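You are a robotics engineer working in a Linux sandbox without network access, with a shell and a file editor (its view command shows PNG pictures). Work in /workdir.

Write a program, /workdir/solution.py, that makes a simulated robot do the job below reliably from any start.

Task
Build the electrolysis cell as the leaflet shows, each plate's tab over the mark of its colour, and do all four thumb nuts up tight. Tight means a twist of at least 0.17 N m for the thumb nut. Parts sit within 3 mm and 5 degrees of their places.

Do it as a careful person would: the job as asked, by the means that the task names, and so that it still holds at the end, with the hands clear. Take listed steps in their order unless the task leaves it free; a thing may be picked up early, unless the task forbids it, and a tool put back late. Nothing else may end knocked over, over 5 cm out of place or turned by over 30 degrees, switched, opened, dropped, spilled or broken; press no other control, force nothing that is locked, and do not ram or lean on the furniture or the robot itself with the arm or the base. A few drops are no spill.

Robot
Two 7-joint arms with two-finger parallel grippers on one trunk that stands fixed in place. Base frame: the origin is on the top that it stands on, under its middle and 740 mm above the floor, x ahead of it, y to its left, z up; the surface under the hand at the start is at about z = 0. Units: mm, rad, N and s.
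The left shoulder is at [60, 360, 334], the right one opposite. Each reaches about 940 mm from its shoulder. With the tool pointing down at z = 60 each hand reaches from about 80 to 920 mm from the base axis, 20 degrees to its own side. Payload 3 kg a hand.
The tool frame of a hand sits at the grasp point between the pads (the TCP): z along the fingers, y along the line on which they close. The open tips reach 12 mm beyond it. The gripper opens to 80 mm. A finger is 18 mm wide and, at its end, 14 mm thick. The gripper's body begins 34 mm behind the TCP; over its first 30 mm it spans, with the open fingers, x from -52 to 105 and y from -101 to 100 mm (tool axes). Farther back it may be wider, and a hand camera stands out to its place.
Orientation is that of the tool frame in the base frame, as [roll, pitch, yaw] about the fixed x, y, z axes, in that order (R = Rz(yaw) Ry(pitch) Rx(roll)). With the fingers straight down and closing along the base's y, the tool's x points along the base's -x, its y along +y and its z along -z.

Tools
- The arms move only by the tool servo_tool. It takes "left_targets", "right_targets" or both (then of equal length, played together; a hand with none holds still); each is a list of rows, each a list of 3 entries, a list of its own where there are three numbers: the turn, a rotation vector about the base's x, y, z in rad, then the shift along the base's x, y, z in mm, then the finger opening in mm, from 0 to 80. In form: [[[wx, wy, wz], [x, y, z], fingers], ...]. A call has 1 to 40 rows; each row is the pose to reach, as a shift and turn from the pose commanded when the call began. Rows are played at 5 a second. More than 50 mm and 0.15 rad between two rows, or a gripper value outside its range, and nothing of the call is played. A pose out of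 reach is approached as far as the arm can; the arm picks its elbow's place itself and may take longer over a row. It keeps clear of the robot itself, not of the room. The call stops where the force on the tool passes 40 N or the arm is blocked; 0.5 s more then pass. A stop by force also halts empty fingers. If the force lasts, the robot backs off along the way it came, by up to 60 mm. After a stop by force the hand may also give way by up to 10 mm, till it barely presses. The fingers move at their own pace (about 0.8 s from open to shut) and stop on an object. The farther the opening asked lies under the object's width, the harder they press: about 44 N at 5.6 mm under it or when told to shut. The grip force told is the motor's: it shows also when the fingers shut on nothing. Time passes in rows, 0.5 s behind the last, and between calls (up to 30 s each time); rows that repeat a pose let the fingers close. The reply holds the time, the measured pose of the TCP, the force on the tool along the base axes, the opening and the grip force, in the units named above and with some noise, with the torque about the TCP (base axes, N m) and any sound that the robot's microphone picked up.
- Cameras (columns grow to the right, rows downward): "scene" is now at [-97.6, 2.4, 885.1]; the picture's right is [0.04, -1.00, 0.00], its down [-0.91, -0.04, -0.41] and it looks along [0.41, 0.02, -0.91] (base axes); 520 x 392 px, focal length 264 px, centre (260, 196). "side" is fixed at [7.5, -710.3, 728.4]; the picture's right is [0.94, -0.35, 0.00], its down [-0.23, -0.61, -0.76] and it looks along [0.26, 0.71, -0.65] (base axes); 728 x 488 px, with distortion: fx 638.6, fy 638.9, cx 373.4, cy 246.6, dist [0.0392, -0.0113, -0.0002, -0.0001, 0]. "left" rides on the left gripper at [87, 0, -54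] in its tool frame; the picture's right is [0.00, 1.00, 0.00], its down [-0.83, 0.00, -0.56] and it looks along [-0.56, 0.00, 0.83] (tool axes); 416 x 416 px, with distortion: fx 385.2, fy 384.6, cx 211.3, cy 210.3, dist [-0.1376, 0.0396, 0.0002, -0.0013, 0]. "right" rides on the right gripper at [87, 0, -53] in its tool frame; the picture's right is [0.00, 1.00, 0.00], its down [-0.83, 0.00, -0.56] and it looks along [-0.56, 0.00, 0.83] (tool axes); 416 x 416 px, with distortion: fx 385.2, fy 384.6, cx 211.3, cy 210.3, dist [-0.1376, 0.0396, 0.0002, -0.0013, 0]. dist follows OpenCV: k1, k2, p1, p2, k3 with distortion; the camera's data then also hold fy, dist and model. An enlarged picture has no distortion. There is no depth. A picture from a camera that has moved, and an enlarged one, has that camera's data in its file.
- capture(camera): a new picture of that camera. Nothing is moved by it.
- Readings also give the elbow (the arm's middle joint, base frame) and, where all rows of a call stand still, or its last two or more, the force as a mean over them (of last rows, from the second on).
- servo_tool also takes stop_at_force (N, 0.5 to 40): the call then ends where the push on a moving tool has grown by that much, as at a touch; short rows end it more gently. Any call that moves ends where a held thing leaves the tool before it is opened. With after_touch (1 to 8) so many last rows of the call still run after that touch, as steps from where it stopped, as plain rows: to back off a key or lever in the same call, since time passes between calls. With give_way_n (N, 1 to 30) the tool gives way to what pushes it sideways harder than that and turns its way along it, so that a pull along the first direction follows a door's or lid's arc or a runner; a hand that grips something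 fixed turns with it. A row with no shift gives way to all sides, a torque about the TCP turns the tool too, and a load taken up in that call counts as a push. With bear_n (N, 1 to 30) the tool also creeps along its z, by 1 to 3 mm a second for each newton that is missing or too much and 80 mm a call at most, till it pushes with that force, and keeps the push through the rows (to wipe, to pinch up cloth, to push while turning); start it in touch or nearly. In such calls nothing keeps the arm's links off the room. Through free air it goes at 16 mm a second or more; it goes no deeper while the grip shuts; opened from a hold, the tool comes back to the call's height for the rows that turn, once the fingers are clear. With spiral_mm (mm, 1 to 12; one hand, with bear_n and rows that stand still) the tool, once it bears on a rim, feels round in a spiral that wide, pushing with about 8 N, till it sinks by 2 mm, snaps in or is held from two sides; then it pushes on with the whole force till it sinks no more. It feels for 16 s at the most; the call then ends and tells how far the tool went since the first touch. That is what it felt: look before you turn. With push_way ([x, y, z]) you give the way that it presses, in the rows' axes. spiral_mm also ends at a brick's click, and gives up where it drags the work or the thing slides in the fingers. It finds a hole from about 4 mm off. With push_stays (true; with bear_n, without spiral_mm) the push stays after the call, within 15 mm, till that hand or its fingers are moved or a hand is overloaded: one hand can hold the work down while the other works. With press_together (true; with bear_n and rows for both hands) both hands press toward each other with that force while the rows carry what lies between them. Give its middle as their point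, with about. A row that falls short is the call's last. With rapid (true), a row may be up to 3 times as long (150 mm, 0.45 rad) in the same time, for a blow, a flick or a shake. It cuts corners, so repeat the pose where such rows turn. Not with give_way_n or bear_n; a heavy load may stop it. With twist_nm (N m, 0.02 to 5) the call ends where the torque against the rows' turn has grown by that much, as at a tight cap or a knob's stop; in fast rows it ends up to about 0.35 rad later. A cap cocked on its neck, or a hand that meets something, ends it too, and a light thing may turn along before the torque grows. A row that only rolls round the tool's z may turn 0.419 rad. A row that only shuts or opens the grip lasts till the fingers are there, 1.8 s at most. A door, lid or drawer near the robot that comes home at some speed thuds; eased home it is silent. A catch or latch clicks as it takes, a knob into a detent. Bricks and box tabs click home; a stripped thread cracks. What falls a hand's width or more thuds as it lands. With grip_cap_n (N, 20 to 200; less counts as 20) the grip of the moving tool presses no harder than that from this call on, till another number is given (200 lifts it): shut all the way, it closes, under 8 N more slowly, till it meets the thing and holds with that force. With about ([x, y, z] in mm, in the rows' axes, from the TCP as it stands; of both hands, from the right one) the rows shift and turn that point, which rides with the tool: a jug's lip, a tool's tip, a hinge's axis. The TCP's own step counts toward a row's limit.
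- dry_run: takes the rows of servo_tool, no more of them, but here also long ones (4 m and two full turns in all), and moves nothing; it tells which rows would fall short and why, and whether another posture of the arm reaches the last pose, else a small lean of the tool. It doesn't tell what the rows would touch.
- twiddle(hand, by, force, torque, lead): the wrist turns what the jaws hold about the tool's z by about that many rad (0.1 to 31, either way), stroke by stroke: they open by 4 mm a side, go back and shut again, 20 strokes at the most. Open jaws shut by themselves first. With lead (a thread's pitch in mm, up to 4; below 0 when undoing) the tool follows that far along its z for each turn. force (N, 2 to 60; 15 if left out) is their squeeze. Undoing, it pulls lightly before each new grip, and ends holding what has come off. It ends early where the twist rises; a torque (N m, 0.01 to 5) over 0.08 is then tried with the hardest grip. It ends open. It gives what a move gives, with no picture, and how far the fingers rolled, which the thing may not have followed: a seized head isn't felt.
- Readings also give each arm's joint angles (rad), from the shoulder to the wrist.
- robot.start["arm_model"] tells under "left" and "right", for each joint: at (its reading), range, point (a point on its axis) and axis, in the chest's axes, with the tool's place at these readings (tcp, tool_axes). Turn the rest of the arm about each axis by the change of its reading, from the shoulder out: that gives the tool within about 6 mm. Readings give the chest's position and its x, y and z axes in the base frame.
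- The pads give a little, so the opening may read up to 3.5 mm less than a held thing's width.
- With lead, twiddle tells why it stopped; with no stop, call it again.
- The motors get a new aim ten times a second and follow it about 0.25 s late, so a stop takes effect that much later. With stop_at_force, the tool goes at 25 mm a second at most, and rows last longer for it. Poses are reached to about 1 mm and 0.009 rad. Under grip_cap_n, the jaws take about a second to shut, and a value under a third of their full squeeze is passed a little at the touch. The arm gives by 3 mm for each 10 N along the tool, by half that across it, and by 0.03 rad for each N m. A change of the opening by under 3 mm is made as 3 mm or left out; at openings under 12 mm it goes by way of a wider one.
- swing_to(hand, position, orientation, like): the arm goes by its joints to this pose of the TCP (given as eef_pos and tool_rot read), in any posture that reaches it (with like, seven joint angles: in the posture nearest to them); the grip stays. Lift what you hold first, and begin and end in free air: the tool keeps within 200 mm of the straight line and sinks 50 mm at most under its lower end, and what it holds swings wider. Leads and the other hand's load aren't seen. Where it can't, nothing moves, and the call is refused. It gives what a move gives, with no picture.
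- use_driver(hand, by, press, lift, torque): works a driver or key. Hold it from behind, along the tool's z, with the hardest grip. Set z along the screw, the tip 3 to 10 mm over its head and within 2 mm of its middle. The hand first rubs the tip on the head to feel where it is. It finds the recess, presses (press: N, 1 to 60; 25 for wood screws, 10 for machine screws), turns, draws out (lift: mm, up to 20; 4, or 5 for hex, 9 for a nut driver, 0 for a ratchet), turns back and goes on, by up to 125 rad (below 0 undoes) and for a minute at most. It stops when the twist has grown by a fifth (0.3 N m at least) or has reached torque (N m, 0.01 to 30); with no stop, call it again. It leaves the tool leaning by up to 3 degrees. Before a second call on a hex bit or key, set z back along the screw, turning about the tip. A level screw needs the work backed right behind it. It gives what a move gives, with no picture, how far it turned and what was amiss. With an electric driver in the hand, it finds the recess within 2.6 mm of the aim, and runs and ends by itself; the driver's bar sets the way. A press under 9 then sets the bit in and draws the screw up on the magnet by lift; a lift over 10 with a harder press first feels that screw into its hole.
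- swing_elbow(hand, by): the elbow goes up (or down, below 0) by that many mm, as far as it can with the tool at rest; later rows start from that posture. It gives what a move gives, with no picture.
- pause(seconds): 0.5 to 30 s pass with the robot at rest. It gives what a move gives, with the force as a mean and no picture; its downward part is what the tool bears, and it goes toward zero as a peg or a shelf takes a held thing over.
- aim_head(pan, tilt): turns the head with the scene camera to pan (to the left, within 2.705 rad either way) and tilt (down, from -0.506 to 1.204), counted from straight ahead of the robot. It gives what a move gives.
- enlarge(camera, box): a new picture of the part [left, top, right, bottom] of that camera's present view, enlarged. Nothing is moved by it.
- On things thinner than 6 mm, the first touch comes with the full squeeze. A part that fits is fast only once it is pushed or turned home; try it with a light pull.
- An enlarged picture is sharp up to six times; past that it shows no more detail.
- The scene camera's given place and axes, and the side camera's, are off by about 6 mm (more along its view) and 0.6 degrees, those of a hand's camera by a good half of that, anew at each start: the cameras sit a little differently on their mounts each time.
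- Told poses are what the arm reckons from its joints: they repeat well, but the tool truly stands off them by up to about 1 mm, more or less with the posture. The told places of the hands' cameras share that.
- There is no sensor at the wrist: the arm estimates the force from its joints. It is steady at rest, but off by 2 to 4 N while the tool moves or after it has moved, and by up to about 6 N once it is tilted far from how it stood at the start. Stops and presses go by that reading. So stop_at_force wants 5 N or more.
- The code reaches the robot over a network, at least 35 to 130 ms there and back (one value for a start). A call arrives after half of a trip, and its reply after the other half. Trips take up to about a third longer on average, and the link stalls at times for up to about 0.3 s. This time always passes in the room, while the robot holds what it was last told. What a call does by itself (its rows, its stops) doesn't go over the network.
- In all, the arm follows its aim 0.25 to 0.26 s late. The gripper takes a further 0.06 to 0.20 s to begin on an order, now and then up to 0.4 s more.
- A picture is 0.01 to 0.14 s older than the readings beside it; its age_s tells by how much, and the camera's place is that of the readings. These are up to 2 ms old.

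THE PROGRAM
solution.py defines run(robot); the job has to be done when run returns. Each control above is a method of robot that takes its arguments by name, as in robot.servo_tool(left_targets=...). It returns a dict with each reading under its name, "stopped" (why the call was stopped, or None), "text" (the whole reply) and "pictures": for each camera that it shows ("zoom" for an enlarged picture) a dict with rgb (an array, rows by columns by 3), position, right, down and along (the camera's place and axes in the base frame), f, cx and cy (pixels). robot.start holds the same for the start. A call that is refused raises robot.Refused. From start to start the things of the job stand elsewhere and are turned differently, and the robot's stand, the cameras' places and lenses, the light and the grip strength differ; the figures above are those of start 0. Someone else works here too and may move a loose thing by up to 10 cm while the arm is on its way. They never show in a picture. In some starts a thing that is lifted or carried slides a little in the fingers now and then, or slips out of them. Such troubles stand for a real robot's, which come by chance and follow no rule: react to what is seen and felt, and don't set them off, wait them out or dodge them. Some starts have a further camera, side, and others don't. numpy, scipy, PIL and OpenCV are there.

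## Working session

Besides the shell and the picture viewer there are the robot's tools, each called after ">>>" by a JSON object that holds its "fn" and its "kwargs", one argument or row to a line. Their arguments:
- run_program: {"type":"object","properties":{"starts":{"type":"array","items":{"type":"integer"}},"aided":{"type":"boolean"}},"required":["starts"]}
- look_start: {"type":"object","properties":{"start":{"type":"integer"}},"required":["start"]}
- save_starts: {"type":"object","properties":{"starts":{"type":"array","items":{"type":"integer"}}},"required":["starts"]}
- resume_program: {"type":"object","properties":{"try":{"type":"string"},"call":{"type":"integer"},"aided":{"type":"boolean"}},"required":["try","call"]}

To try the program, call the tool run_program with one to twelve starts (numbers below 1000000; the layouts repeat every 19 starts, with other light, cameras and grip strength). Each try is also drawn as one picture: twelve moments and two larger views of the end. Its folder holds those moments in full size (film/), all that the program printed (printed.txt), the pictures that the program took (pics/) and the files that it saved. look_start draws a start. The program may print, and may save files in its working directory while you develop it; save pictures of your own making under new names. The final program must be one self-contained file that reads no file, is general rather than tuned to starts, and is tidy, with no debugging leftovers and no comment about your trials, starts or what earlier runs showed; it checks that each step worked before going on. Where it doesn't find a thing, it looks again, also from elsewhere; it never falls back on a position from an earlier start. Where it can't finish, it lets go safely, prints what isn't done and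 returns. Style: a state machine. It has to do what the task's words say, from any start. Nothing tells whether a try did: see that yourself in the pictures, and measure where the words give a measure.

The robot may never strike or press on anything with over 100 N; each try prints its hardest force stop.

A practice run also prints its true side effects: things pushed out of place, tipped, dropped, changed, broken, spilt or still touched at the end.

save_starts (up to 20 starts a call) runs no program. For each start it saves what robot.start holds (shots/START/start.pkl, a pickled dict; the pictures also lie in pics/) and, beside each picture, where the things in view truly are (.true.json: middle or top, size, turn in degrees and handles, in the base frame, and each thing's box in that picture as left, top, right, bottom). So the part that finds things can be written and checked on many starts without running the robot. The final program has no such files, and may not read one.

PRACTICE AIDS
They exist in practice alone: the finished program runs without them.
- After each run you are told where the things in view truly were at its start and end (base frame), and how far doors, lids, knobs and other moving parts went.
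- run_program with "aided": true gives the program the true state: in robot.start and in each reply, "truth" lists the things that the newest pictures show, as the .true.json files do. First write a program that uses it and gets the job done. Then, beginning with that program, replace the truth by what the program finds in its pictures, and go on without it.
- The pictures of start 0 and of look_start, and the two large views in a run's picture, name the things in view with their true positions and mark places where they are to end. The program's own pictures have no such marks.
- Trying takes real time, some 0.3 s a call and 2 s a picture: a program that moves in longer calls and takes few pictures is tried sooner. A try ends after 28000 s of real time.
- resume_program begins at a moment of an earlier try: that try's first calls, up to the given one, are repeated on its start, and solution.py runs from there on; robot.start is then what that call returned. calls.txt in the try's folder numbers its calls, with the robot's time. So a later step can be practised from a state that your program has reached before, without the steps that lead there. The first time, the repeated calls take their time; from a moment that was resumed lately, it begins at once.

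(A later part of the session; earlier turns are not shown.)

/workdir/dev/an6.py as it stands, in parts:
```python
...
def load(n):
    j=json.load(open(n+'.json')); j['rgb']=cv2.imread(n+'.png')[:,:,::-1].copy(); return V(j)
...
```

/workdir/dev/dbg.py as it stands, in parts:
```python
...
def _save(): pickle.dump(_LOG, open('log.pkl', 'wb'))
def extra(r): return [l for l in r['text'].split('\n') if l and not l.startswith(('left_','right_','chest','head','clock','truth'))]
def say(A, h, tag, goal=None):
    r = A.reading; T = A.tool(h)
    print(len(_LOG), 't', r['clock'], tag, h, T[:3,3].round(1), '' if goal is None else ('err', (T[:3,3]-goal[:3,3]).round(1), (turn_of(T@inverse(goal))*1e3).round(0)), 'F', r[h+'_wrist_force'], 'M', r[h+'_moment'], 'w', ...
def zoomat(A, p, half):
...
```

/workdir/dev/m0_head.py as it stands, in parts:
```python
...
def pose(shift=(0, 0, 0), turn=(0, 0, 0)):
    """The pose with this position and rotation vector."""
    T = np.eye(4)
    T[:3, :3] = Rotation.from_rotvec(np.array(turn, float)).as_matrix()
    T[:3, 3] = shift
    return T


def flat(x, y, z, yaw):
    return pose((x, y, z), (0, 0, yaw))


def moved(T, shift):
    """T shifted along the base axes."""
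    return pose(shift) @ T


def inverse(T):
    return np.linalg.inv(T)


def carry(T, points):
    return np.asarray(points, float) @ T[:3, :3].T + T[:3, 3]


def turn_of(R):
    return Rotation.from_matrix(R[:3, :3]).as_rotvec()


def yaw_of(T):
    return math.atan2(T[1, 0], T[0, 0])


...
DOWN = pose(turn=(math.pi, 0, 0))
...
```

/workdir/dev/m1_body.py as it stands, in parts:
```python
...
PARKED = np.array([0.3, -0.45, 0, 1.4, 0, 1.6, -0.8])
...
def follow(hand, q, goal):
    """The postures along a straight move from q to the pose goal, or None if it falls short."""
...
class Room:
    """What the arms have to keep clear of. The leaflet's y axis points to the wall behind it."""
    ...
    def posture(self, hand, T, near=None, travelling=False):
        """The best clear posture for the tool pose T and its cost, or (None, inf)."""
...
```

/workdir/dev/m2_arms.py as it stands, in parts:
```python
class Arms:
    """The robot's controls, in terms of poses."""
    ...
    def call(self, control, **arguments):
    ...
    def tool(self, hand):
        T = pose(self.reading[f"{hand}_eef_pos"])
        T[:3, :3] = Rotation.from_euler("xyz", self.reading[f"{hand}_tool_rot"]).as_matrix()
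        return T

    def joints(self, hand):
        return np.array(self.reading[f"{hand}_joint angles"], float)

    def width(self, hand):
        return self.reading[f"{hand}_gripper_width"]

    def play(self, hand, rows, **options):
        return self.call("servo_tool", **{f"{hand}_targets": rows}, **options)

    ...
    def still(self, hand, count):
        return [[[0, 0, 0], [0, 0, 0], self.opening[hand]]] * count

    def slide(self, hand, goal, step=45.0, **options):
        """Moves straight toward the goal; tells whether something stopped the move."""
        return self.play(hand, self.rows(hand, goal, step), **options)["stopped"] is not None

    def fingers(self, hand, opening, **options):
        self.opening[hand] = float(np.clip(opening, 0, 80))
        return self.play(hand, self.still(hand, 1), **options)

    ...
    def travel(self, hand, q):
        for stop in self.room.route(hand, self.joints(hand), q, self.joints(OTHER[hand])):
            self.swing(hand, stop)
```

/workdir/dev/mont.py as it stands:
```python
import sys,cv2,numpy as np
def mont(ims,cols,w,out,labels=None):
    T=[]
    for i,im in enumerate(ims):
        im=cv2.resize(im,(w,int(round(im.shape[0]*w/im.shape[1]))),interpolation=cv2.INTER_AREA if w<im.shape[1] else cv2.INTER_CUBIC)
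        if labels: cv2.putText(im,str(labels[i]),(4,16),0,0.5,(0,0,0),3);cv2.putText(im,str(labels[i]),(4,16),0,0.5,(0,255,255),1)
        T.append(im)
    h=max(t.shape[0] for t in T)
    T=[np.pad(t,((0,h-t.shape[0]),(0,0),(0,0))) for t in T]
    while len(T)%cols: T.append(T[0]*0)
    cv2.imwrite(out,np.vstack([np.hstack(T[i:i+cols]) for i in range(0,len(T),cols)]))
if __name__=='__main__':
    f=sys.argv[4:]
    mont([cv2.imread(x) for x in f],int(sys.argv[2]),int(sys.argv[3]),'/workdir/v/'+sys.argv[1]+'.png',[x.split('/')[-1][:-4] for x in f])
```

View /workdir/v/a.png

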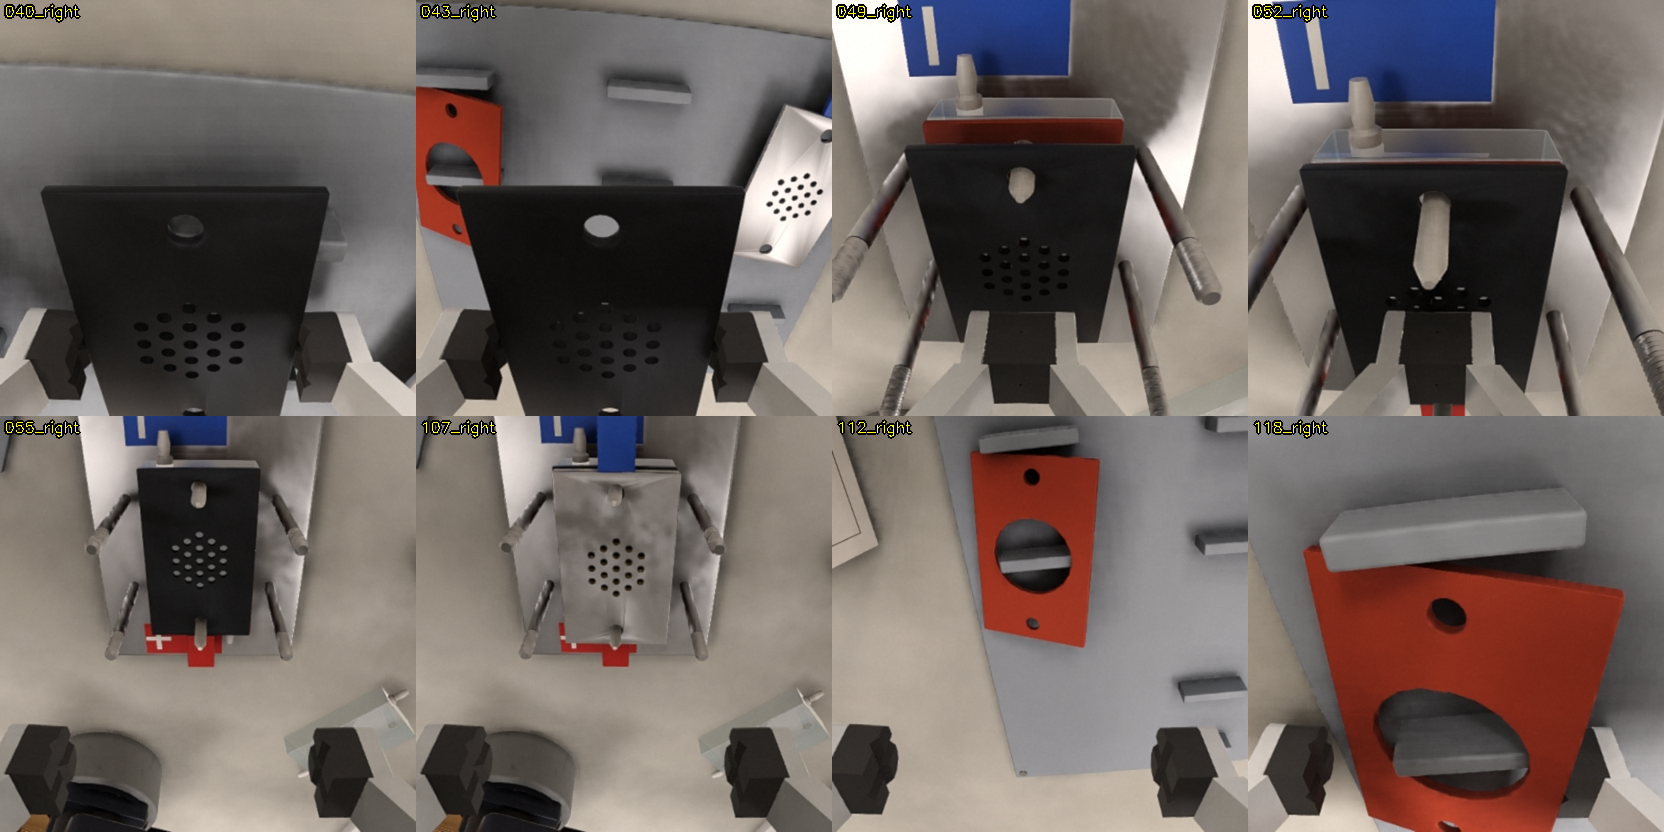

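```bash
cd /workdir/dev; cat > e6.py <<'EOF'
def run(robot):
    room = Room(); A = Arms(robot, room)
    room.leaflet = flat(634,-1,133,math.radians(-89)); cell = room.cell = flat(237.95,20.1,0,.4612)
    def move_part(h, S, Gs, Ps, opening, touch=False, cap=20, release=66, over=22):
        opts = []
        for G in Gs:
            for P in Ps(G):
                q1,c1 = room.posture(h, S@G); q2,c2 = room.posture(h, P)
                opts.append((c1+c2, S@G, P, q1, q2))
        c,G,P,q1,q2 = min(opts, key=lambda o:o[0]); print('part',c,np.round(q1,2),np.round(q2,2))
        up = moved(G,(0,0,110)); qa = follow(h,q1,up)[-1]
        A.travel(h, qa); A.fingers(h, opening); A.slide(h, up); A.call('capture', camera=h)
        pre = G @ pose((0,0,-25 if not touch else -7))
        A.slide(h, G @ pose((0,0,-35))); A.slide(h, pre, step=10, stop_at_force=8)
        A.slide(h, G@pose((0,0,3 if touch else 0)), step=2 if touch else 10, stop_at_force=5 if touch else 8); say(A,h,'at',G)
        if touch: A.slide(h, moved(A.tool(h),(0,0,1.0))); say(A,h,'up1',G)
        A.fingers(h, 0, grip_cap_n=cap); say(A,h,'shut',G)
        A.call('capture', camera=h)
        A.slide(h, moved(A.tool(h),(0,0,30)), step=15); A.slide(h, up); say(A,h,'lifted'); A.call('capture', camera=h)
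        hi = P.copy(); hi[2,3] = 160
        A.travel(h, follow(h,q2,hi)[-1]); A.slide(h, hi)
        lo = P.copy(); lo[2,3] = max(85, P[2,3]+over)
        A.slide(h, lo); A.slide(h, lo); say(A,h,'lo',lo); A.call('capture', camera=h)
        A.slide(h, P, step=4, stop_at_force=6); say(A,h,'placed',P); A.call('capture', camera=h)
        A.fingers(h, release); say(A,h,'open',P)
        A.slide(h, hi); A.call('capture', camera=h)
    try:
        h='right'
        T = flat(420,-60,120,math.pi)@DOWN
        A.travel(h, room.posture(h,T)[0]); A.fingers(h,40)
        for ax,ang in ((0,0),(0,.1),(0,.2),(0,.35),(0,.5),(1,-.15),(1,-.3),(1,-.55),(1,.2)):
            v=np.zeros(3); v[ax]=ang
            G = flat(420,-60,0,math.pi)@DOWN@pose(turn=v)
            low = max(carry(G,[(x,y,12) for x in(-9,9) for y in (-35,35)])[:,2]*-1)
            A.slide(h, moved(G,(0,0,low+25))); A.slide(h, moved(G,(0,0,low+3))); A.slide(h, moved(G,(0,0,low-8)), step=1, stop_at_force=5)
            t=A.tool(h); print('touch',ax,ang,'z',t[2,3].round(2),'box',round(low,2),turn_of(inverse(flat(0,0,0,math.pi)@DOWN)@t).round(3),A.width(h),A.reading['right_wrist_force'])
            A.slide(h, moved(G,(0,0,low+25)))
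        A.slide(h,T)
        S = flat(458.95,219.72,4,-1.6845)
        move_part(h,S,[flat(-6,0,12,flip)@DOWN for flip in (0,math.pi)], lambda G:[cell@flat(0,0,0,f)@flat(-6,0,62,yaw_of(G))@DOWN for f in (0,math.pi)],72,touch=True)
        print('CHECKPOINT', len(_LOG))
        A.travel('right', PARKED); h='left'
        S = flat(141,-165,9,math.radians(157))
        move_part(h,S,[flat(0,0,7,flip)@DOWN for flip in (0,math.pi)], lambda G:[cell@flat(0,0,61,yaw_of(G)+f)@DOWN for f in (0,math.pi)],76,cap=30)
        print('CHECKPOINT', len(_LOG))
    finally:
        _save()
EOF
sed -i "s/ r\['stopped'\] or '', extra(r)\[1:\])/ (r['stopped'] or '')[:90], [l[:150] for l in extra(r) if not l.startswith(('stop','left j','right j'))])/; s/('err', (T\[:3,3\]-goal\[:3,3\]).round(1), (turn_of(T@inverse(goal))\*1e3).round(0))/'err %s %s' % ((T[:3,3]-goal[:3,3]).round(1), (turn_of(T@inverse(goal))*1e3).round(0))/" dbg.py; cat m0_head.py m1_body.py m2_arms.py dbg.py e6.py > ../solution.py; sed -n 88,92p ../runs/010_start0/calls.txt
```

```text
88 107.1 s servo_tool
89 108.4 s servo_tool
90 108.5 s capture
91 112.0 s swing_to
92 113.1 s servo_tool
```

>>> {"fn": "resume_program", "kwargs": {
  "try": "runs/010_start0",
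  "call": 90
}}

```text
start 0: the program ran to its end; ended at 216 s after 87 calls; force stops 0; side effects: none; picture: runs/011_start0/film.png
truly, at the start (base frame, mm): cell base middle [238.0, 20.0, 40.0], turned 27.0 degrees; cell gasket middle [261.0, 337.0, 20.0], turned -95.0 degrees; anode plate middle [373.0, 211.0, 20.0], turned -86.0 degrees; membrane frame middle [345.0, 342.0, 20.0], turned -100.0 degrees; cathode plate middle [274.0, 203.0, 20.0], turned -99.0 degrees; cell gasket middle [459.0, 220.0, 14.0], turned -96.0 degrees; top cell block middle [141.0, -165.0, 9.0], turned 157.0 degrees; clamp bar middle [423.0, -236.0, 17.0], turned -85.0 degrees; clamp bar middle [388.0, -291.0, 18.0], turned -89.0 degrees; thumb nut middle [289.0, -126.0, 8.0], turned -18.0 degrees; thumb nut middle [592.0, -280.0, 8.0], turned 4.0 degrees; thumb nut middle [468.0, -192.0, 12.0], turned 135.0 degrees; thumb nut middle [415.0, -329.0, 12.0], turned 168.0 degrees; leaflet middle [634.0, -1.0, 133.0], turned -89.0 degrees
truly, at the end (base frame, mm): cell base middle [238.0, 20.0, 40.0], turned 27.0 degrees; cell gasket middle [238.0, 19.0, 32.0], turned 27.0 degrees; anode plate middle [228.0, 15.0, 35.0], turned 27.0 degrees; membrane frame middle [238.0, 19.0, 38.0], turned 26.0 degrees; cathode plate middle [249.0, 24.0, 42.0], turned 26.0 degrees; cell gasket middle [344.0, 112.0, 4.0], turned -36.0 degrees; top cell block middle [238.0, 19.0, 52.0], turned 26.0 degrees; clamp bar middle [423.0, -236.0, 17.0], turned -85.0 degrees; clamp bar middle [388.0, -291.0, 18.0], turned -89.0 degrees; thumb nut middle [289.0, -126.0, 8.0], turned -18.0 degrees; thumb nut middle [592.0, -280.0, 8.0], turned 4.0 degrees; thumb nut middle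 [468.0, -192.0, 12.0], turned 135.0 degrees; thumb nut middle [415.0, -329.0, 12.0], turned 168.0 degrees; leaflet middle [634.0, -1.0, 133.0], turned -89.0 degrees
349 0.002 0.   ] 41.7 [0.0, 1.0, 2.0]
touch 0 0.5 z 27.9 box 27.31 [ 0.498  0.002 -0.   ] 41.7 [-0.3, 1.4, 2.5]
touch 1 -0.15 z 14.1 box 13.21 [-0.002 -0.147  0.   ] 38.9 [-1.5, 0.8, 1.2]
touch 1 -0.3 z 15.0 box 14.12 [ 0.005 -0.302 -0.001] 38.9 [-0.3, 0.9, 2.0]
touch 1 -0.55 z 15.7 box 14.93 [-0.    -0.549  0.005] 38.9 [-0.8, 0.6, 0.9]
touch 1 0.2 z 14.3 box 13.55 [0.    0.199 0.004] 38.9 [0.7, 1.6, 0.6]
part 1.979240924519183 [ 0.99  0.94 -0.02  1.47  0.02  0.73 -0.5 ] [ 1.13  0.24  0.01  2.66 -0.01  0.24 -2.45]
46 t 166.8 at right [460.  225.2  17. ] err [ 0.4 -0.5  1. ] [0. 2. 0.] F [-1.1, 1.0, 1.9] M [-0.1, 0.12, 0.02] w 71.8 0.0 stopped in row 6 (right hand): the force on the tool changed by as much as was asked; the  []
47 t 167.7 up1 right [460.  225.1  18.2] err [ 0.4 -0.6  2.2] [0. 2. 0.] F [0.0, 1.4, 1.0] M [-0.12, 0.2, -0.02] w 71.8 0.1  []
48 t 169.7 shut right [459.3 225.9  17.7] err [-0.3  0.2  1.7] [0. 2. 0.] F [0.3, -0.4, 1.8] M [0.1, 0.22, -0.05] w 53.2 17.3  []
51 t 172.1 lifted right [459.3 225.6 125.1]  F [-0.6, 0.8, -1.2] M [0.02, 0.01, 0.06] w 53.2 17.1  []
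56 t 178.9 lo right [233.5  17.4  85.5] err [ 0.9 -0.   0.5] [-2.  5. -0.] F [-0.1, 0.9, 0.4] M [-0.03, -0.03, -0.1] w 0.0 33.7  []
58 t 180.9 placed right [232.6  16.9  61.2] err [ 0.  -0.5 -0.8] [ 2. -1. -0.] F [1.0, 0.9, 1.0] M [-0.19, 0.25, 0.08] w 0.0 33.9  []
60 t 182.4 open right [232.5  16.9  61.1] err [-0.1 -0.5 -0.9] [ 2. -1. -0.] F [1.0, 0.9, 1.1] M [-0.19, 0.25, 0.08] w 65.8 0.0  []
CHECKPOINT 62
part 1.8091859767590757 [ 1.4   0.56  0.01  2.24 -0.02  0.34 -2.11] [ 1.11  0.19 -0.02  2.76  0.02  0.19  1.54]
72 t 198.8 at left [ 141.1 -165.    15.8] err [ 0.1  0.  -0.2] [-3.  1.  1.] F [0.1, -0.6, 0.8] M [-0.03, 0.06, 0.12] w 76.0 0.1  []
73 t 200.9 shut left [ 141.1 -165.1   15.7] err [ 0.1 -0.1 -0.3] [ 1. -1.  1.] F [-0.4, -0.3, -0.1] M [0.02, 0.06, 0.05] w 55.6 26.2  []
76 t 203.3 lifted left [ 140.6 -164.5  125.1]  F [-0.5, -0.8, -2.0] M [0.11, 0.02, -0.07] w 55.6 26.7  []
81 t 212.1 lo left [238.1  20.   84.9] err [ 0.2 -0.1 -0.1] [ 4.  1. -4.] F [-1.1, 1.0, 0.1] M [-0.1, -0.2, 0.0] w 55.6 26.2  []
83 t 214.1 placed left [237.3  19.5  70.5] err [-0.6 -0.6  9.5] [ 3.  2. -4.] F [-2.3, -1.6, -1.8] M [0.04, 0.03, -0.05] w 55.6 26.5 stopped in row 6 (left hand): the force on the tool changed by as much as was asked; the c []
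85 t 215.3 open left [238.3  19.4  70.7] err [ 0.4 -0.7  9.7] [ 3.  2. -4.] F [-0.4, 0.0, -1.0] M [0.01, 0.02, -0.04] w 65.7 0.0  []
CHECKPOINT 87
```

```bash
cd /workdir; head -9 runs/011_start0/printed.txt; python3 - <<'EOF'
import pickle
L=pickle.load(open('runs/011_start0/log.pkl','rb'))
for i,(c,a,r) in enumerate(L):
    if 49<i<56 and 'right_eef_pos' in r: print(i+1,c,r['clock'],r['right_eef_pos'],r['right_gripper_width'],r['right_gripper_force'],r['stopped'],[l for l in r['text'].split('\n') if l and not l.startswith(('left_','right_','chest','head','clock','truth'))])
EOF
P=runs/011_start0/pics; ls $P/*.png | xargs -n1 basename | tr '\n' ' ';  python3 dev/mont.py a 4 416 $(ls $P/*.png | tail -12)
```

```text
touch 0 0 z 12.8 box 12.0 [-0.001 -0.003  0.001] 41.7 [-1.9, 1.1, 1.1]
touch 0 0.1 z 16.4 box 15.43 [ 0.105 -0.002 -0.001] 41.7 [0.1, 0.3, 1.8]
touch 0 0.2 z 19.8 box 18.71 [ 0.205 -0.    -0.002] 41.7 [0.6, 1.4, 1.6]
touch 0 0.35 z 24.1 box 23.27 [0.349 0.002 0.   ] 41.7 [0.0, 1.0, 2.0]
touch 0 0.5 z 27.9 box 27.31 [ 0.498  0.002 -0.   ] 41.7 [-0.3, 1.4, 2.5]
touch 1 -0.15 z 14.1 box 13.21 [-0.002 -0.147  0.   ] 38.9 [-1.5, 0.8, 1.2]
touch 1 -0.3 z 15.0 box 14.12 [ 0.005 -0.302 -0.001] 38.9 [-0.3, 0.9, 2.0]
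touch 1 -0.55 z 15.7 box 14.93 [-0.    -0.549  0.005] 38.9 [-0.8, 0.6, 0.9]
touch 1 0.2 z 14.3 box 13.55 [0.    0.199 0.004] 38.9 [0.7, 1.6, 0.6]
51 servo_tool 172.1 [459.3, 225.6, 125.1] 53.2 17.1 None ["right joints allow a turn about the tool's z of: [2.967, -3.491]"]
53 swing_to 174.4 [373.7, 170.8, 156.2] 40.0 0.0 stopped (right hand): the held thing left the tool; the commanded pose is now the measured one ['heard: thud', 'stopped (right hand): the held thing left the tool; the commanded pose is now the measured one']
54 servo_tool 177.0 [233.1, 16.9, 158.5] 0.0 34.6 None ["right joints allow a turn about the tool's z of: [4.538, -1.047]"]
55 servo_tool 178.0 [232.4, 18.3, 85.3] 0.0 33.9 None ["right joints allow a turn about the tool's z of: [5.236, -1.92]"]
56 servo_tool 178.9 [233.5, 17.4, 85.5] 0.0 33.7 None ["right joints allow a turn about the tool's z of: [5.236, -1.92]"]
108_right.png 158_right.png 165_right.png 168_right.png 174_right.png 176_right.png 179_right.png 187_left.png 193_left.png 196_left.png 202_left.png 204_left.png 207_left.png 
```

View /workdir/v/a.png

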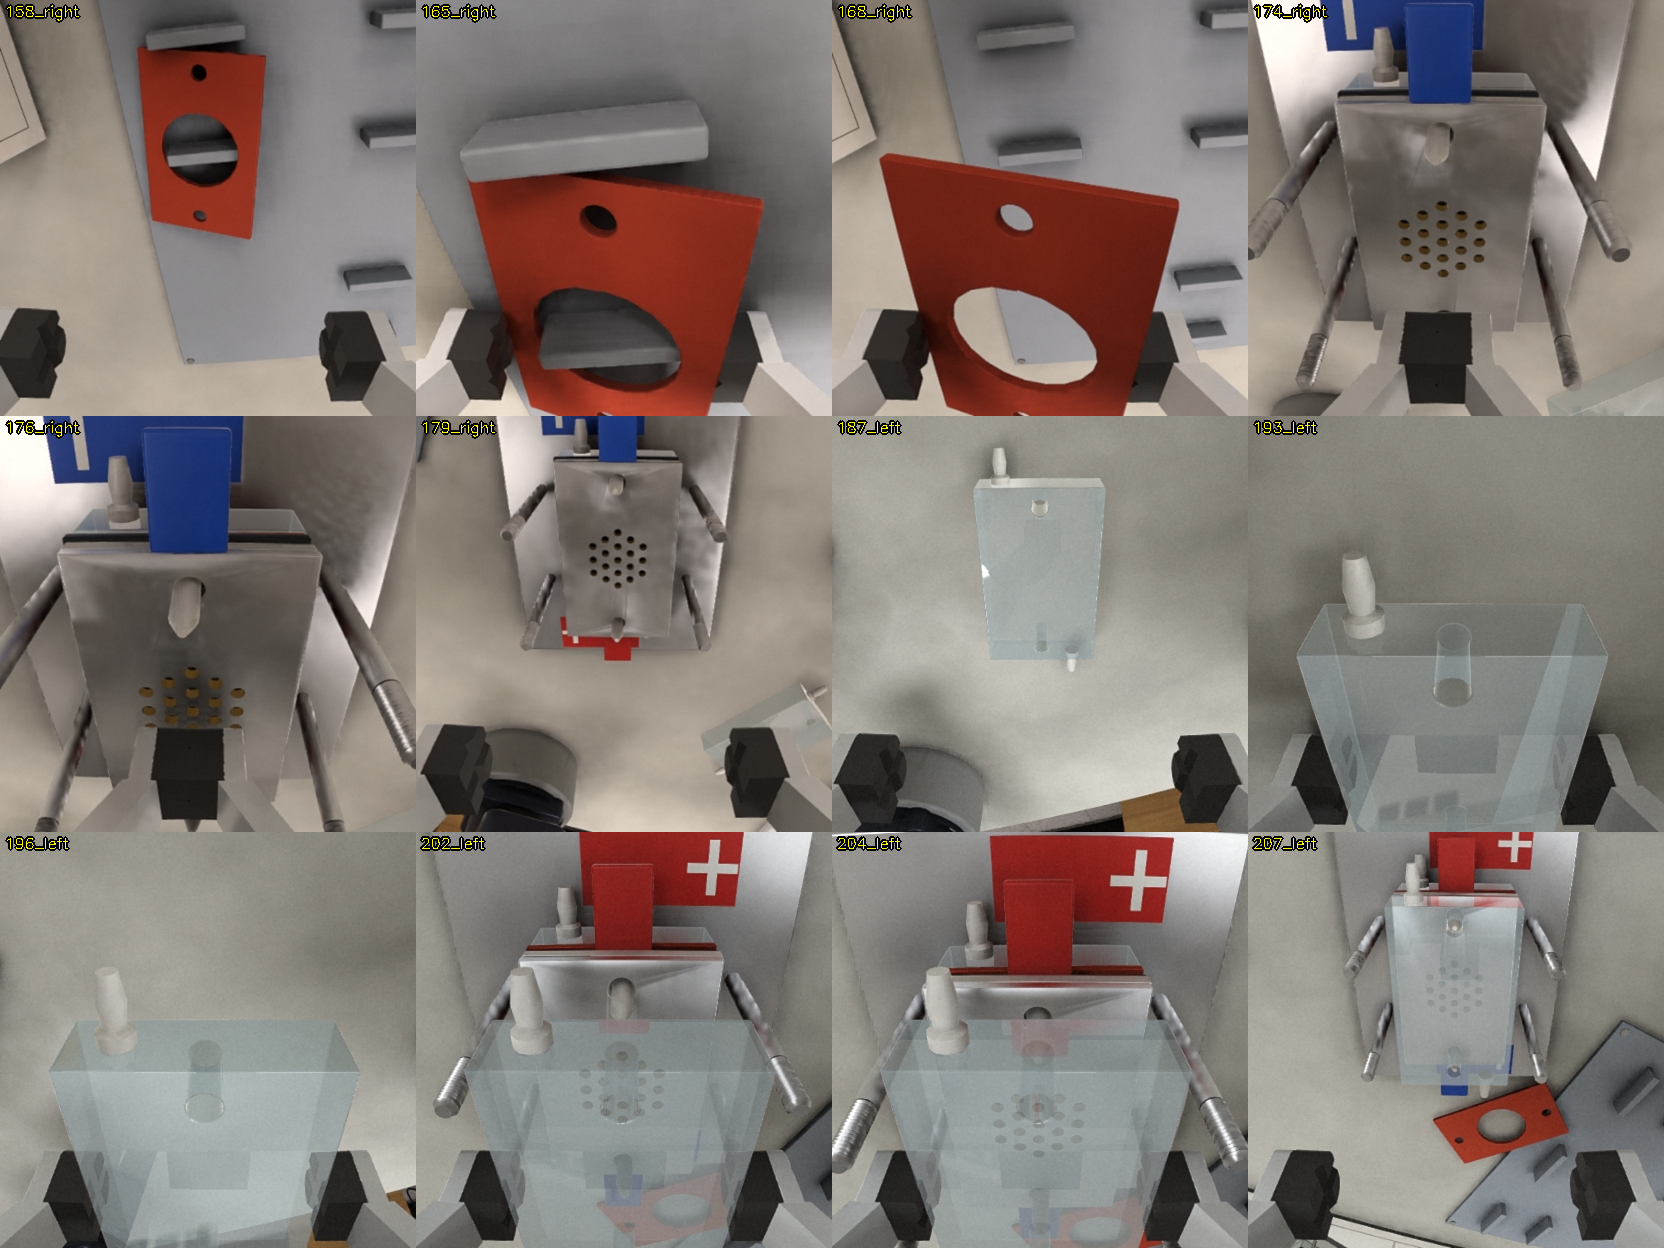

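```bash
cd /workdir/dev; tail -2 ../runs/011_start0/calls.txt; python3 - <<'EOF'
s=open('e6.py').read()
i=s.index("    try:\n")
s=s[:i]+'''    try:
        A.travel('left', PARKED); h='right'
        S = flat(388,-291,18,math.radians(1))
        move_part(h,S,[flat(0,0,5,flip)@DOWN for flip in (0,math.pi)], lambda G:[cell@flat(26,0,61+13,math.pi/2+f)@DOWN for f in (0,math.pi)],40,cap=30,release=30,over=20)
        for tilt in (.175,):
            S = flat(423,-236,17,math.radians(5))@pose(turn=(0,tilt,0))
            move_part(h,S,[flat(6,0,7,flip)@DOWN for flip in (0,math.pi)], lambda G:[cell@flat(-26,0,61+12,math.pi/2+f)@flat(6,0,0,yaw_of(G))@DOWN for f in (0,math.pi)],40,cap=30,release=30,over=22)
        print('CHECKPOINT', len(_LOG))
        S = flat(289,-126,7.5,0)
        G = flat(289,-126,14.5,math.pi)@DOWN
        up = moved(G,(0,0,110)); A.travel(h, room.posture(h,up)[0]); A.fingers(h,40); A.slide(h,up); A.call('capture',camera=h)
        A.slide(h,moved(G,(0,0,25))); A.call('capture',camera=h); A.slide(h,G,step=8,stop_at_force=8); A.fingers(h,0,grip_cap_n=30); say(A,h,'shut',G); A.call('capture',camera=h)
        A.slide(h,up)
        c = carry(cell,(26,-40,0)); P = flat(c[0],c[1],80+14.5,math.pi)@DOWN
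        hi=moved(P,(0,0,60)); A.travel(h, room.posture(h,hi,A.joints(h))[0]); A.slide(h,hi); A.call('capture',camera=h)
        lo=moved(P,(0,0,6)); A.slide(h,lo); A.slide(h,lo); say(A,h,'lo',lo); A.call('capture',camera=h)
        print('CHECKPOINT', len(_LOG))
    finally:
        _save()
'''
open('e7.py','w').write(s)
EOF
cat m0_head.py m1_body.py m2_arms.py dbg.py e7.py > ../solution.py
```

```text
176 216.3 s servo_tool
177 216.4 s capture
```

>>> {"fn": "resume_program", "kwargs": {
  "try": "runs/011_start0",
  "call": 177
}}

```text
start 0: the program ran to its end; ended at 287 s after 62 calls; force stops 0; side effects: pem nut0 is still touched; picture: runs/012_start0/film.png
truly, at the start (base frame, mm): cell base middle [238.0, 20.0, 40.0], turned 27.0 degrees; cell gasket middle [261.0, 337.0, 20.0], turned -95.0 degrees; anode plate middle [373.0, 211.0, 20.0], turned -86.0 degrees; membrane frame middle [345.0, 342.0, 20.0], turned -100.0 degrees; cathode plate middle [274.0, 203.0, 20.0], turned -99.0 degrees; cell gasket middle [459.0, 220.0, 14.0], turned -96.0 degrees; top cell block middle [141.0, -165.0, 9.0], turned 157.0 degrees; clamp bar middle [423.0, -236.0, 17.0], turned -85.0 degrees; clamp bar middle [388.0, -291.0, 18.0], turned -89.0 degrees; thumb nut middle [289.0, -126.0, 8.0], turned -18.0 degrees; thumb nut middle [592.0, -280.0, 8.0], turned 4.0 degrees; thumb nut middle [468.0, -192.0, 12.0], turned 135.0 degrees; thumb nut middle [415.0, -329.0, 12.0], turned 168.0 degrees; leaflet middle [634.0, -1.0, 133.0], turned -89.0 degrees
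truly, at the end (base frame, mm): cell base middle [238.0, 20.0, 40.0], turned 27.0 degrees; cell gasket middle [238.0, 19.0, 32.0], turned 27.0 degrees; anode plate middle [228.0, 15.0, 35.0], turned 27.0 degrees; membrane frame middle [238.0, 19.0, 38.0], turned 26.0 degrees; cathode plate middle [249.0, 24.0, 42.0], turned 26.0 degrees; cell gasket middle [500.0, 213.0, 11.0], turned -95.0 degrees; top cell block middle [239.0, 19.0, 52.0], turned 27.0 degrees; clamp bar middle [214.0, 9.0, 67.0], turned 26.0 degrees; clamp bar middle [262.0, 31.0, 65.0], turned -153.0 degrees; thumb nut middle [279.0, -4.0, 93.0], turned -17.0 degrees; thumb nut middle [592.0, -280.0, 8.0], turned 4.0 degrees; thumb nut middle [468.0, -192.0, 12.0], turned 135.0 degrees; thumb nut middle [415.0, -329.0, 12.0], turned 168.0 degrees; leaflet middle [634.0, -1.0, 133.0], turned -89.0 degrees
part 0.0004224246608953671 [ 0.21  0.28  0.    2.87  0.   -0.01 -2.95] [ 1.06  0.24  0.03  2.59 -0.02  0.31 -0.92]
9 t 235.0 at right [ 388.1 -291.5   23.5] err [ 0.1 -0.5  0.5] [ 2. -2.  6.] F [-0.3, 2.1, 1.0] M [-0.13, 0.2, 0.11] w 38.9 0.0  []
10 t 236.6 shut right [ 388.  -291.5   23.4] err [ 0.  -0.5  0.4] [ 2. -3.  4.] F [-0.3, 2.1, 1.1] M [-0.13, 0.19, 0.1] w 15.1 27.8  []
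13 t 238.8 lifted right [ 387.4 -290.5  132.4]  F [0.4, -0.1, 0.1] M [0.07, 0.0, -0.2] w 15.1 28.4  []
18 t 245.2 lo right [262.   32.1  94.6] err [0.8 0.4 0.6] [-2.  1. -0.] F [1.9, 0.7, -0.1] M [-0.12, 0.08, 0.11] w 15.1 28.6  []
20 t 246.7 placed right [262.1  31.2  89.1] err [ 0.9 -0.5 15.1] [-2.  1. -0.] F [0.9, 0.9, -0.6] M [-0.17, 0.11, 0.07] w 15.1 28.3 stopped in row 3 (right hand): the force on the tool changed by as much as was asked; the  []
22 t 247.8 open right [262.1  31.1  89.1] err [ 0.9 -0.6 15.1] [-2.  1. -0.] F [1.0, 0.7, -0.9] M [-0.15, 0.12, 0.07] w 30.1 0.0  []
part 0.002077598943969144 [0.22 0.35 0.08 2.6  0.02 0.36 0.19] [ 1.17  0.18  0.01  2.7  -0.01  0.26 -0.84]
31 t 257.0 at right [ 430.1 -235.6   22.5] err [ 0.  -0.2 -0.3] [ 2. -6.  2.] F [0.2, 1.6, 1.5] M [-0.21, 0.11, 0.19] w 40.2 0.0  []
32 t 258.8 shut right [ 430.1 -235.7   22.4] err [ 0.  -0.3 -0.4] [ 2. -4.  1.] F [0.2, 1.5, 1.6] M [-0.21, 0.11, 0.2] w 15.1 27.5  []
35 t 261.1 lifted right [ 429.7 -235.   133.1]  F [-0.2, 0.7, 0.3] M [-0.03, 0.21, -0.12] w 15.1 26.7  []
40 t 266.2 lo right [211.9  14.1  94.6] err [-0.1  0.2 -0.4] [ 2.  0. -2.] F [0.4, -0.5, 0.1] M [-0.13, -0.15, 0.03] w 15.1 27.6  []
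42 t 268.5 placed right [211.8  14.4  73.8] err [-0.2  0.5  0.8] [ 2.  0. -2.] F [-0.7, 0.0, -0.3] M [-0.21, -0.03, 0.03] w 15.1 27.1 stopped in row 6 (right hand): the force on the tool changed by as much as was asked; the  []
44 t 269.6 open right [211.7  14.3  73.8] err [-0.3  0.4  0.8] [ 2. -1. -2.] F [-0.4, 0.1, -0.5] M [-0.2, 0.05, 0.06] w 30.1 0.0  []
CHECKPOINT 46
54 t 281.1 shut right [ 288.7 -126.2   14.4] err [-0.3 -0.2 -0.1] [-4. -2. -1.] F [-0.6, 0.9, 1.4] M [-0.21, -0.22, -0.02] w 22.9 26.6  []
61 t 286.9 lo right [278.2  -3.7  99.1] err [-0.8  0.5 -1.4] [-2.  5.  6.] F [0.1, 0.7, -0.1] M [0.04, -0.03, 0.29] w 22.9 25.7  []
CHECKPOINT 62
```

```bash
cd /workdir; P=runs/012_start0/pics; head -5 runs/012_start0/printed.txt; tail -1 runs/012_start0/calls.txt; python3 dev/mont.py a 5 380 $(ls $P/*_right.png | tail -20)
```

```text
part 0.0004224246608953671 [ 0.21  0.28  0.    2.87  0.   -0.01 -2.95] [ 1.06  0.24  0.03  2.59 -0.02  0.31 -0.92]
9 t 235.0 at right [ 388.1 -291.5   23.5] err [ 0.1 -0.5  0.5] [ 2. -2.  6.] F [-0.3, 2.1, 1.0] M [-0.13, 0.2, 0.11] w 38.9 0.0  []
10 t 236.6 shut right [ 388.  -291.5   23.4] err [ 0.  -0.5  0.4] [ 2. -3.  4.] F [-0.3, 2.1, 1.1] M [-0.13, 0.19, 0.1] w 15.1 27.8  []
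13 t 238.8 lifted right [ 387.4 -290.5  132.4]  F [0.4, -0.1, 0.1] M [0.07, 0.0, -0.2] w 15.1 28.4  []
18 t 245.2 lo right [262.   32.1  94.6] err [0.8 0.4 0.6] [-2.  1. -0.] F [1.9, 0.7, -0.1] M [-0.12, 0.08, 0.11] w 15.1 28.6  []
239 287.0 s capture
```

View /workdir/v/a.png

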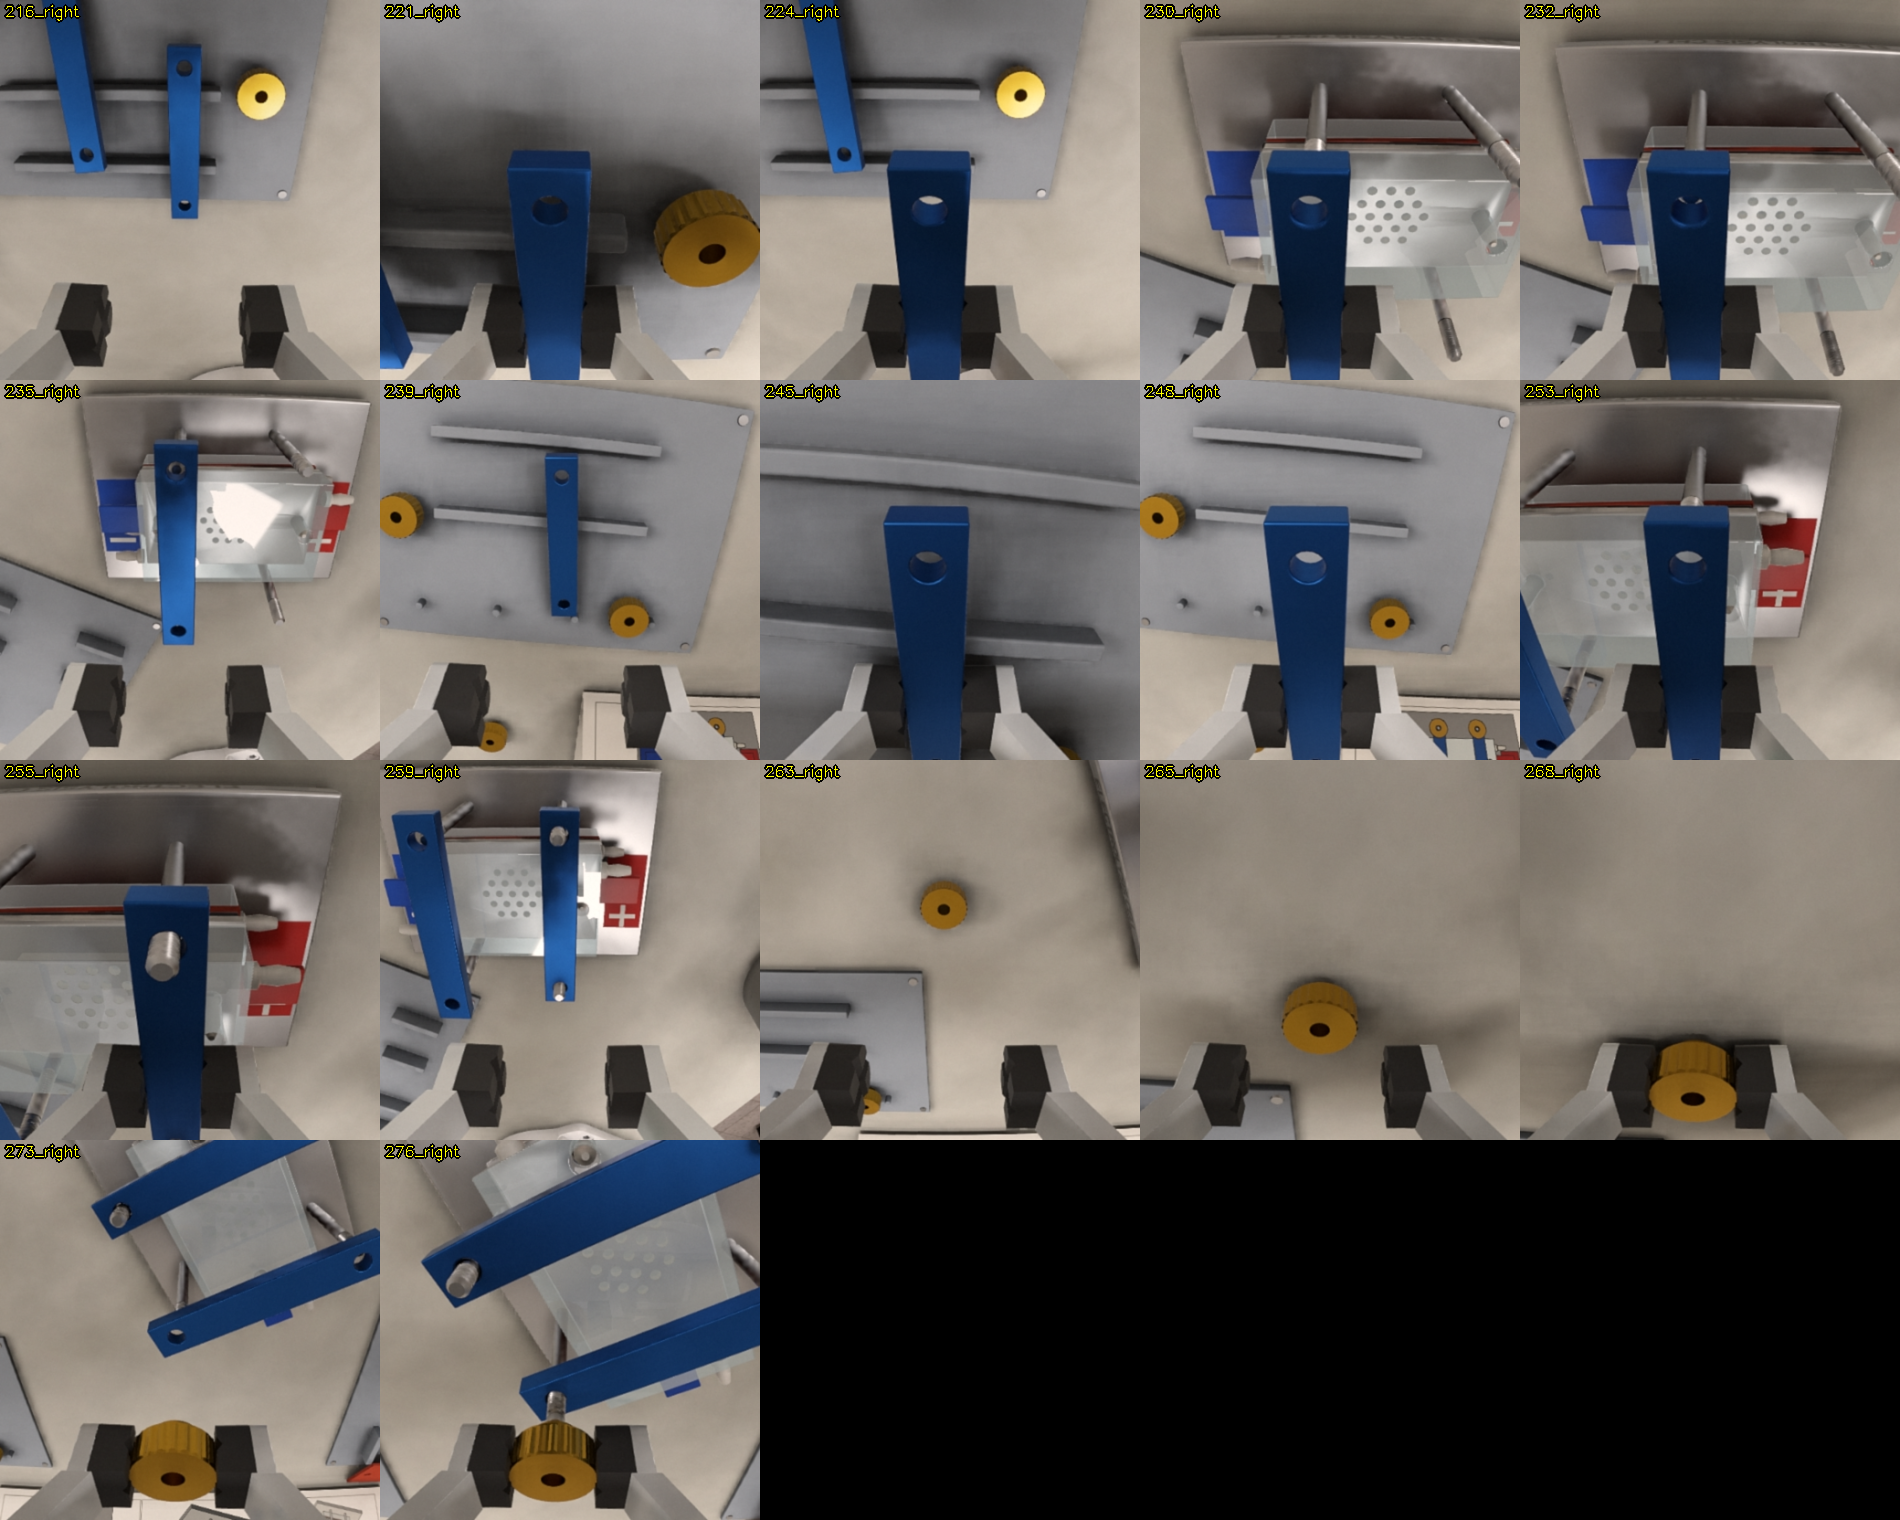

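```bash
cd /workdir/dev; cat > e8.py <<'EOF'
def run(robot):
    room = Room(); A = Arms(robot, room); h='right'; A.opening[h]=0
    cell = room.cell = flat(237.95,20.1,0,.4612)
    try:
        c = carry(cell,(26,-40,0)); P = flat(c[0],c[1],80+14.5,math.pi)@DOWN
        lo=moved(P,(0,0,4)); A.slide(h,lo); say(A,h,'lo',lo)
        A.slide(h,moved(P,(0,0,-8)),step=1.5,stop_at_force=5); say(A,h,'touch',P); A.call('capture',camera=h)
        r=A.play(h,A.still(h,8),bear_n=8); say(A,h,'bear',P); A.call('capture',camera=h)
        for k in range(6):
            r=A.call('twiddle',hand=h,by=6.3 if k<2 else 25,lead=1,force=15,torque=.22); say(A,h,'tw',P); print(r['stopped'],r['text'][-500:] if k==0 else [l for l in extra(r) if 'allow' not in l], A.joints(h)); A.call('capture',camera=h)
    finally:
        _save()
EOF
cat m0_head.py m1_body.py m2_arms.py dbg.py e8.py > ../solution.py
```

```text
(no output)
```

>>> {"fn": "resume_program", "kwargs": {
  "try": "runs/012_start0",
  "call": 239
}}

```text
start 0: the program ran to its end; ended at 564 s after 17 calls; force stops 0; side effects: none; picture: runs/013_start0/film.png
truly, at the start (base frame, mm): cell base middle [238.0, 20.0, 40.0], turned 27.0 degrees; cell gasket middle [261.0, 337.0, 20.0], turned -95.0 degrees; anode plate middle [373.0, 211.0, 20.0], turned -86.0 degrees; membrane frame middle [345.0, 342.0, 20.0], turned -100.0 degrees; cathode plate middle [274.0, 203.0, 20.0], turned -99.0 degrees; cell gasket middle [459.0, 220.0, 14.0], turned -96.0 degrees; top cell block middle [141.0, -165.0, 9.0], turned 157.0 degrees; clamp bar middle [423.0, -236.0, 17.0], turned -85.0 degrees; clamp bar middle [388.0, -291.0, 18.0], turned -89.0 degrees; thumb nut middle [289.0, -126.0, 8.0], turned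 -18.0 degrees; thumb nut middle [592.0, -280.0, 8.0], turned 4.0 degrees; thumb nut middle [468.0, -192.0, 12.0], turned 135.0 degrees; thumb nut middle [415.0, -329.0, 12.0], turned 168.0 degrees; leaflet middle [634.0, -1.0, 133.0], turned -89.0 degrees
truly, at the end (base frame, mm): cell base middle [238.0, 19.0, 40.0], turned 26.0 degrees; cell gasket middle [238.0, 19.0, 31.0], turned 26.0 degrees; anode plate middle [228.0, 14.0, 34.0], turned 26.0 degrees; membrane frame middle [238.0, 19.0, 38.0], turned 26.0 degrees; cathode plate middle [249.0, 24.0, 41.0], turned 26.0 degrees; cell gasket middle [500.0, 213.0, 11.0], turned -95.0 degrees; top cell block middle [238.0, 19.0, 52.0], turned 26.0 degrees; clamp bar middle [215.0, 8.0, 67.0], turned 26.0 degrees; clamp bar middle [262.0, 30.0, 69.0], turned -154.0 degrees; thumb nut middle [279.0, -6.0, 76.0], turned 126.0 degrees; thumb nut middle [592.0, -280.0, 8.0], turned 4.0 degrees; thumb nut middle [468.0, -192.0, 12.0], turned 135.0 degrees; thumb nut middle [415.0, -329.0, 12.0], turned 168.0 degrees; leaflet middle [634.0, -1.0, 133.0], turned -89.0 degrees
  91.8] err [-0.   0.4 -2.7] [-2. -2.  4.] F [-2.8, -3.4, 8.5] M [0.0, -0.11, 0.08] w 22.9 29.2  []
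6 t 319.6 tw right [279.8  -4.1  90.6] err [ 0.8  0.1 -3.9] [  2.   4. -18.] F [0.4, -0.6, 0.5] M [0.01, 0.24, 0.1] w 36.1 0.0  ['fingers rolled: 6.301', 'strokes: 3']
None .0]
right_eef_pos: [279.8, -4.1, 90.6]
right_tool_rot: [3.14, -0.004, 3.124]
right_wrist_force: [0.4, -0.6, 0.5]
right_mean force: [0.32, -0.56, 0.51]
right_moment: [0.01, 0.24, 0.1]
right_gripper_width: 36.1
right_gripper_force: 0.0
right_joint angles: [0.803, 0.15, 0.197, 2.665, -0.077, 0.33, 1.089]
right_elbow: [137.1, -256.9, 634.2]
chest position: [-0.0, 0.1, 333.9]
chest axes: [[1.0, 0.0, 0.0], [0.0, 1.0, 0.0], [0.0, 0.0, 1.0]]
head pan, tilt: [0.04, 1.143]
fingers rolled: 6.301
strokes: 3 [ 0.803  0.15   0.197  2.665 -0.077  0.33   1.089]
8 t 348.3 tw right [279.4  -4.4  89.3] err [ 0.4 -0.2 -5.2] [  4.   3. -44.] F [0.9, 0.1, 0.5] M [-0.03, 0.11, 0.0] w 36.8 0.0  ['fingers rolled: 6.301', 'strokes: 3']
None ['fingers rolled: 6.301', 'strokes: 3'] [ 0.764  0.155  0.232  2.665 -0.098  0.326  1.129]
10 t 409.6 tw right [279.3  -5.   88.4] err [ 0.3 -0.8 -6.1] [  17.    6. -744.] F [0.0, -0.5, 0.5] M [0.03, -0.08, -0.01] w 34.6 0.1  ['fingers rolled: 16.406', 'strokes: 6']
None ['fingers rolled: 16.406', 'strokes: 6'] [ 0.826  0.155  0.175  2.677 -0.061  0.297  1.799]
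12 t 469.7 tw right [279.7  -5.1  86.5] err [ 0.7 -0.9 -8. ] [  10.   -4. -751.] F [0.5, 1.2, -0.7] M [0.02, 0.1, -0.07] w 34.6 0.0  ['fingers rolled: 15.708', 'strokes: 6']
None ['fingers rolled: 15.708', 'strokes: 6'] [ 0.846  0.161  0.152  2.672 -0.091  0.302  1.834]
14 t 541.1 tw right [279.3  -5.3  84.6] err [ 0.3 -1.1 -9.9] [   6.  -20. -257.] F [0.6, 0.9, -1.1] M [-0.08, 0.17, 0.1] w 33.9 0.1 the twist at the wrist rose to the torque asked for ['fingers rolled: 15.167', 'strokes: 7']
the twist at the wrist rose to the torque asked for ['fingers rolled: 15.167', 'strokes: 7', 'stopped: the twist at the wrist rose to the torque asked for'] [ 0.787  0.168  0.202  2.672 -0.173  0.295  1.408]
16 t 563.8 tw right [279.   -5.5  84.2] err [ -0.   -1.3 -10.3] [ -22.  -17. 2151.] F [-0.5, 0.5, -0.5] M [0.0, 0.04, 0.05] w 34.6 0.0 the twist at the wrist rose to the torque asked for ['fingers rolled: 0.646', 'strokes: 2']
the twist at the wrist rose to the torque asked for ['fingers rolled: 0.646', 'strokes: 2', 'stopped: the twist at the wrist rose to the torque asked for'] [ 0.358  0.206  0.583  2.66  -0.424  0.318 -0.819]
```

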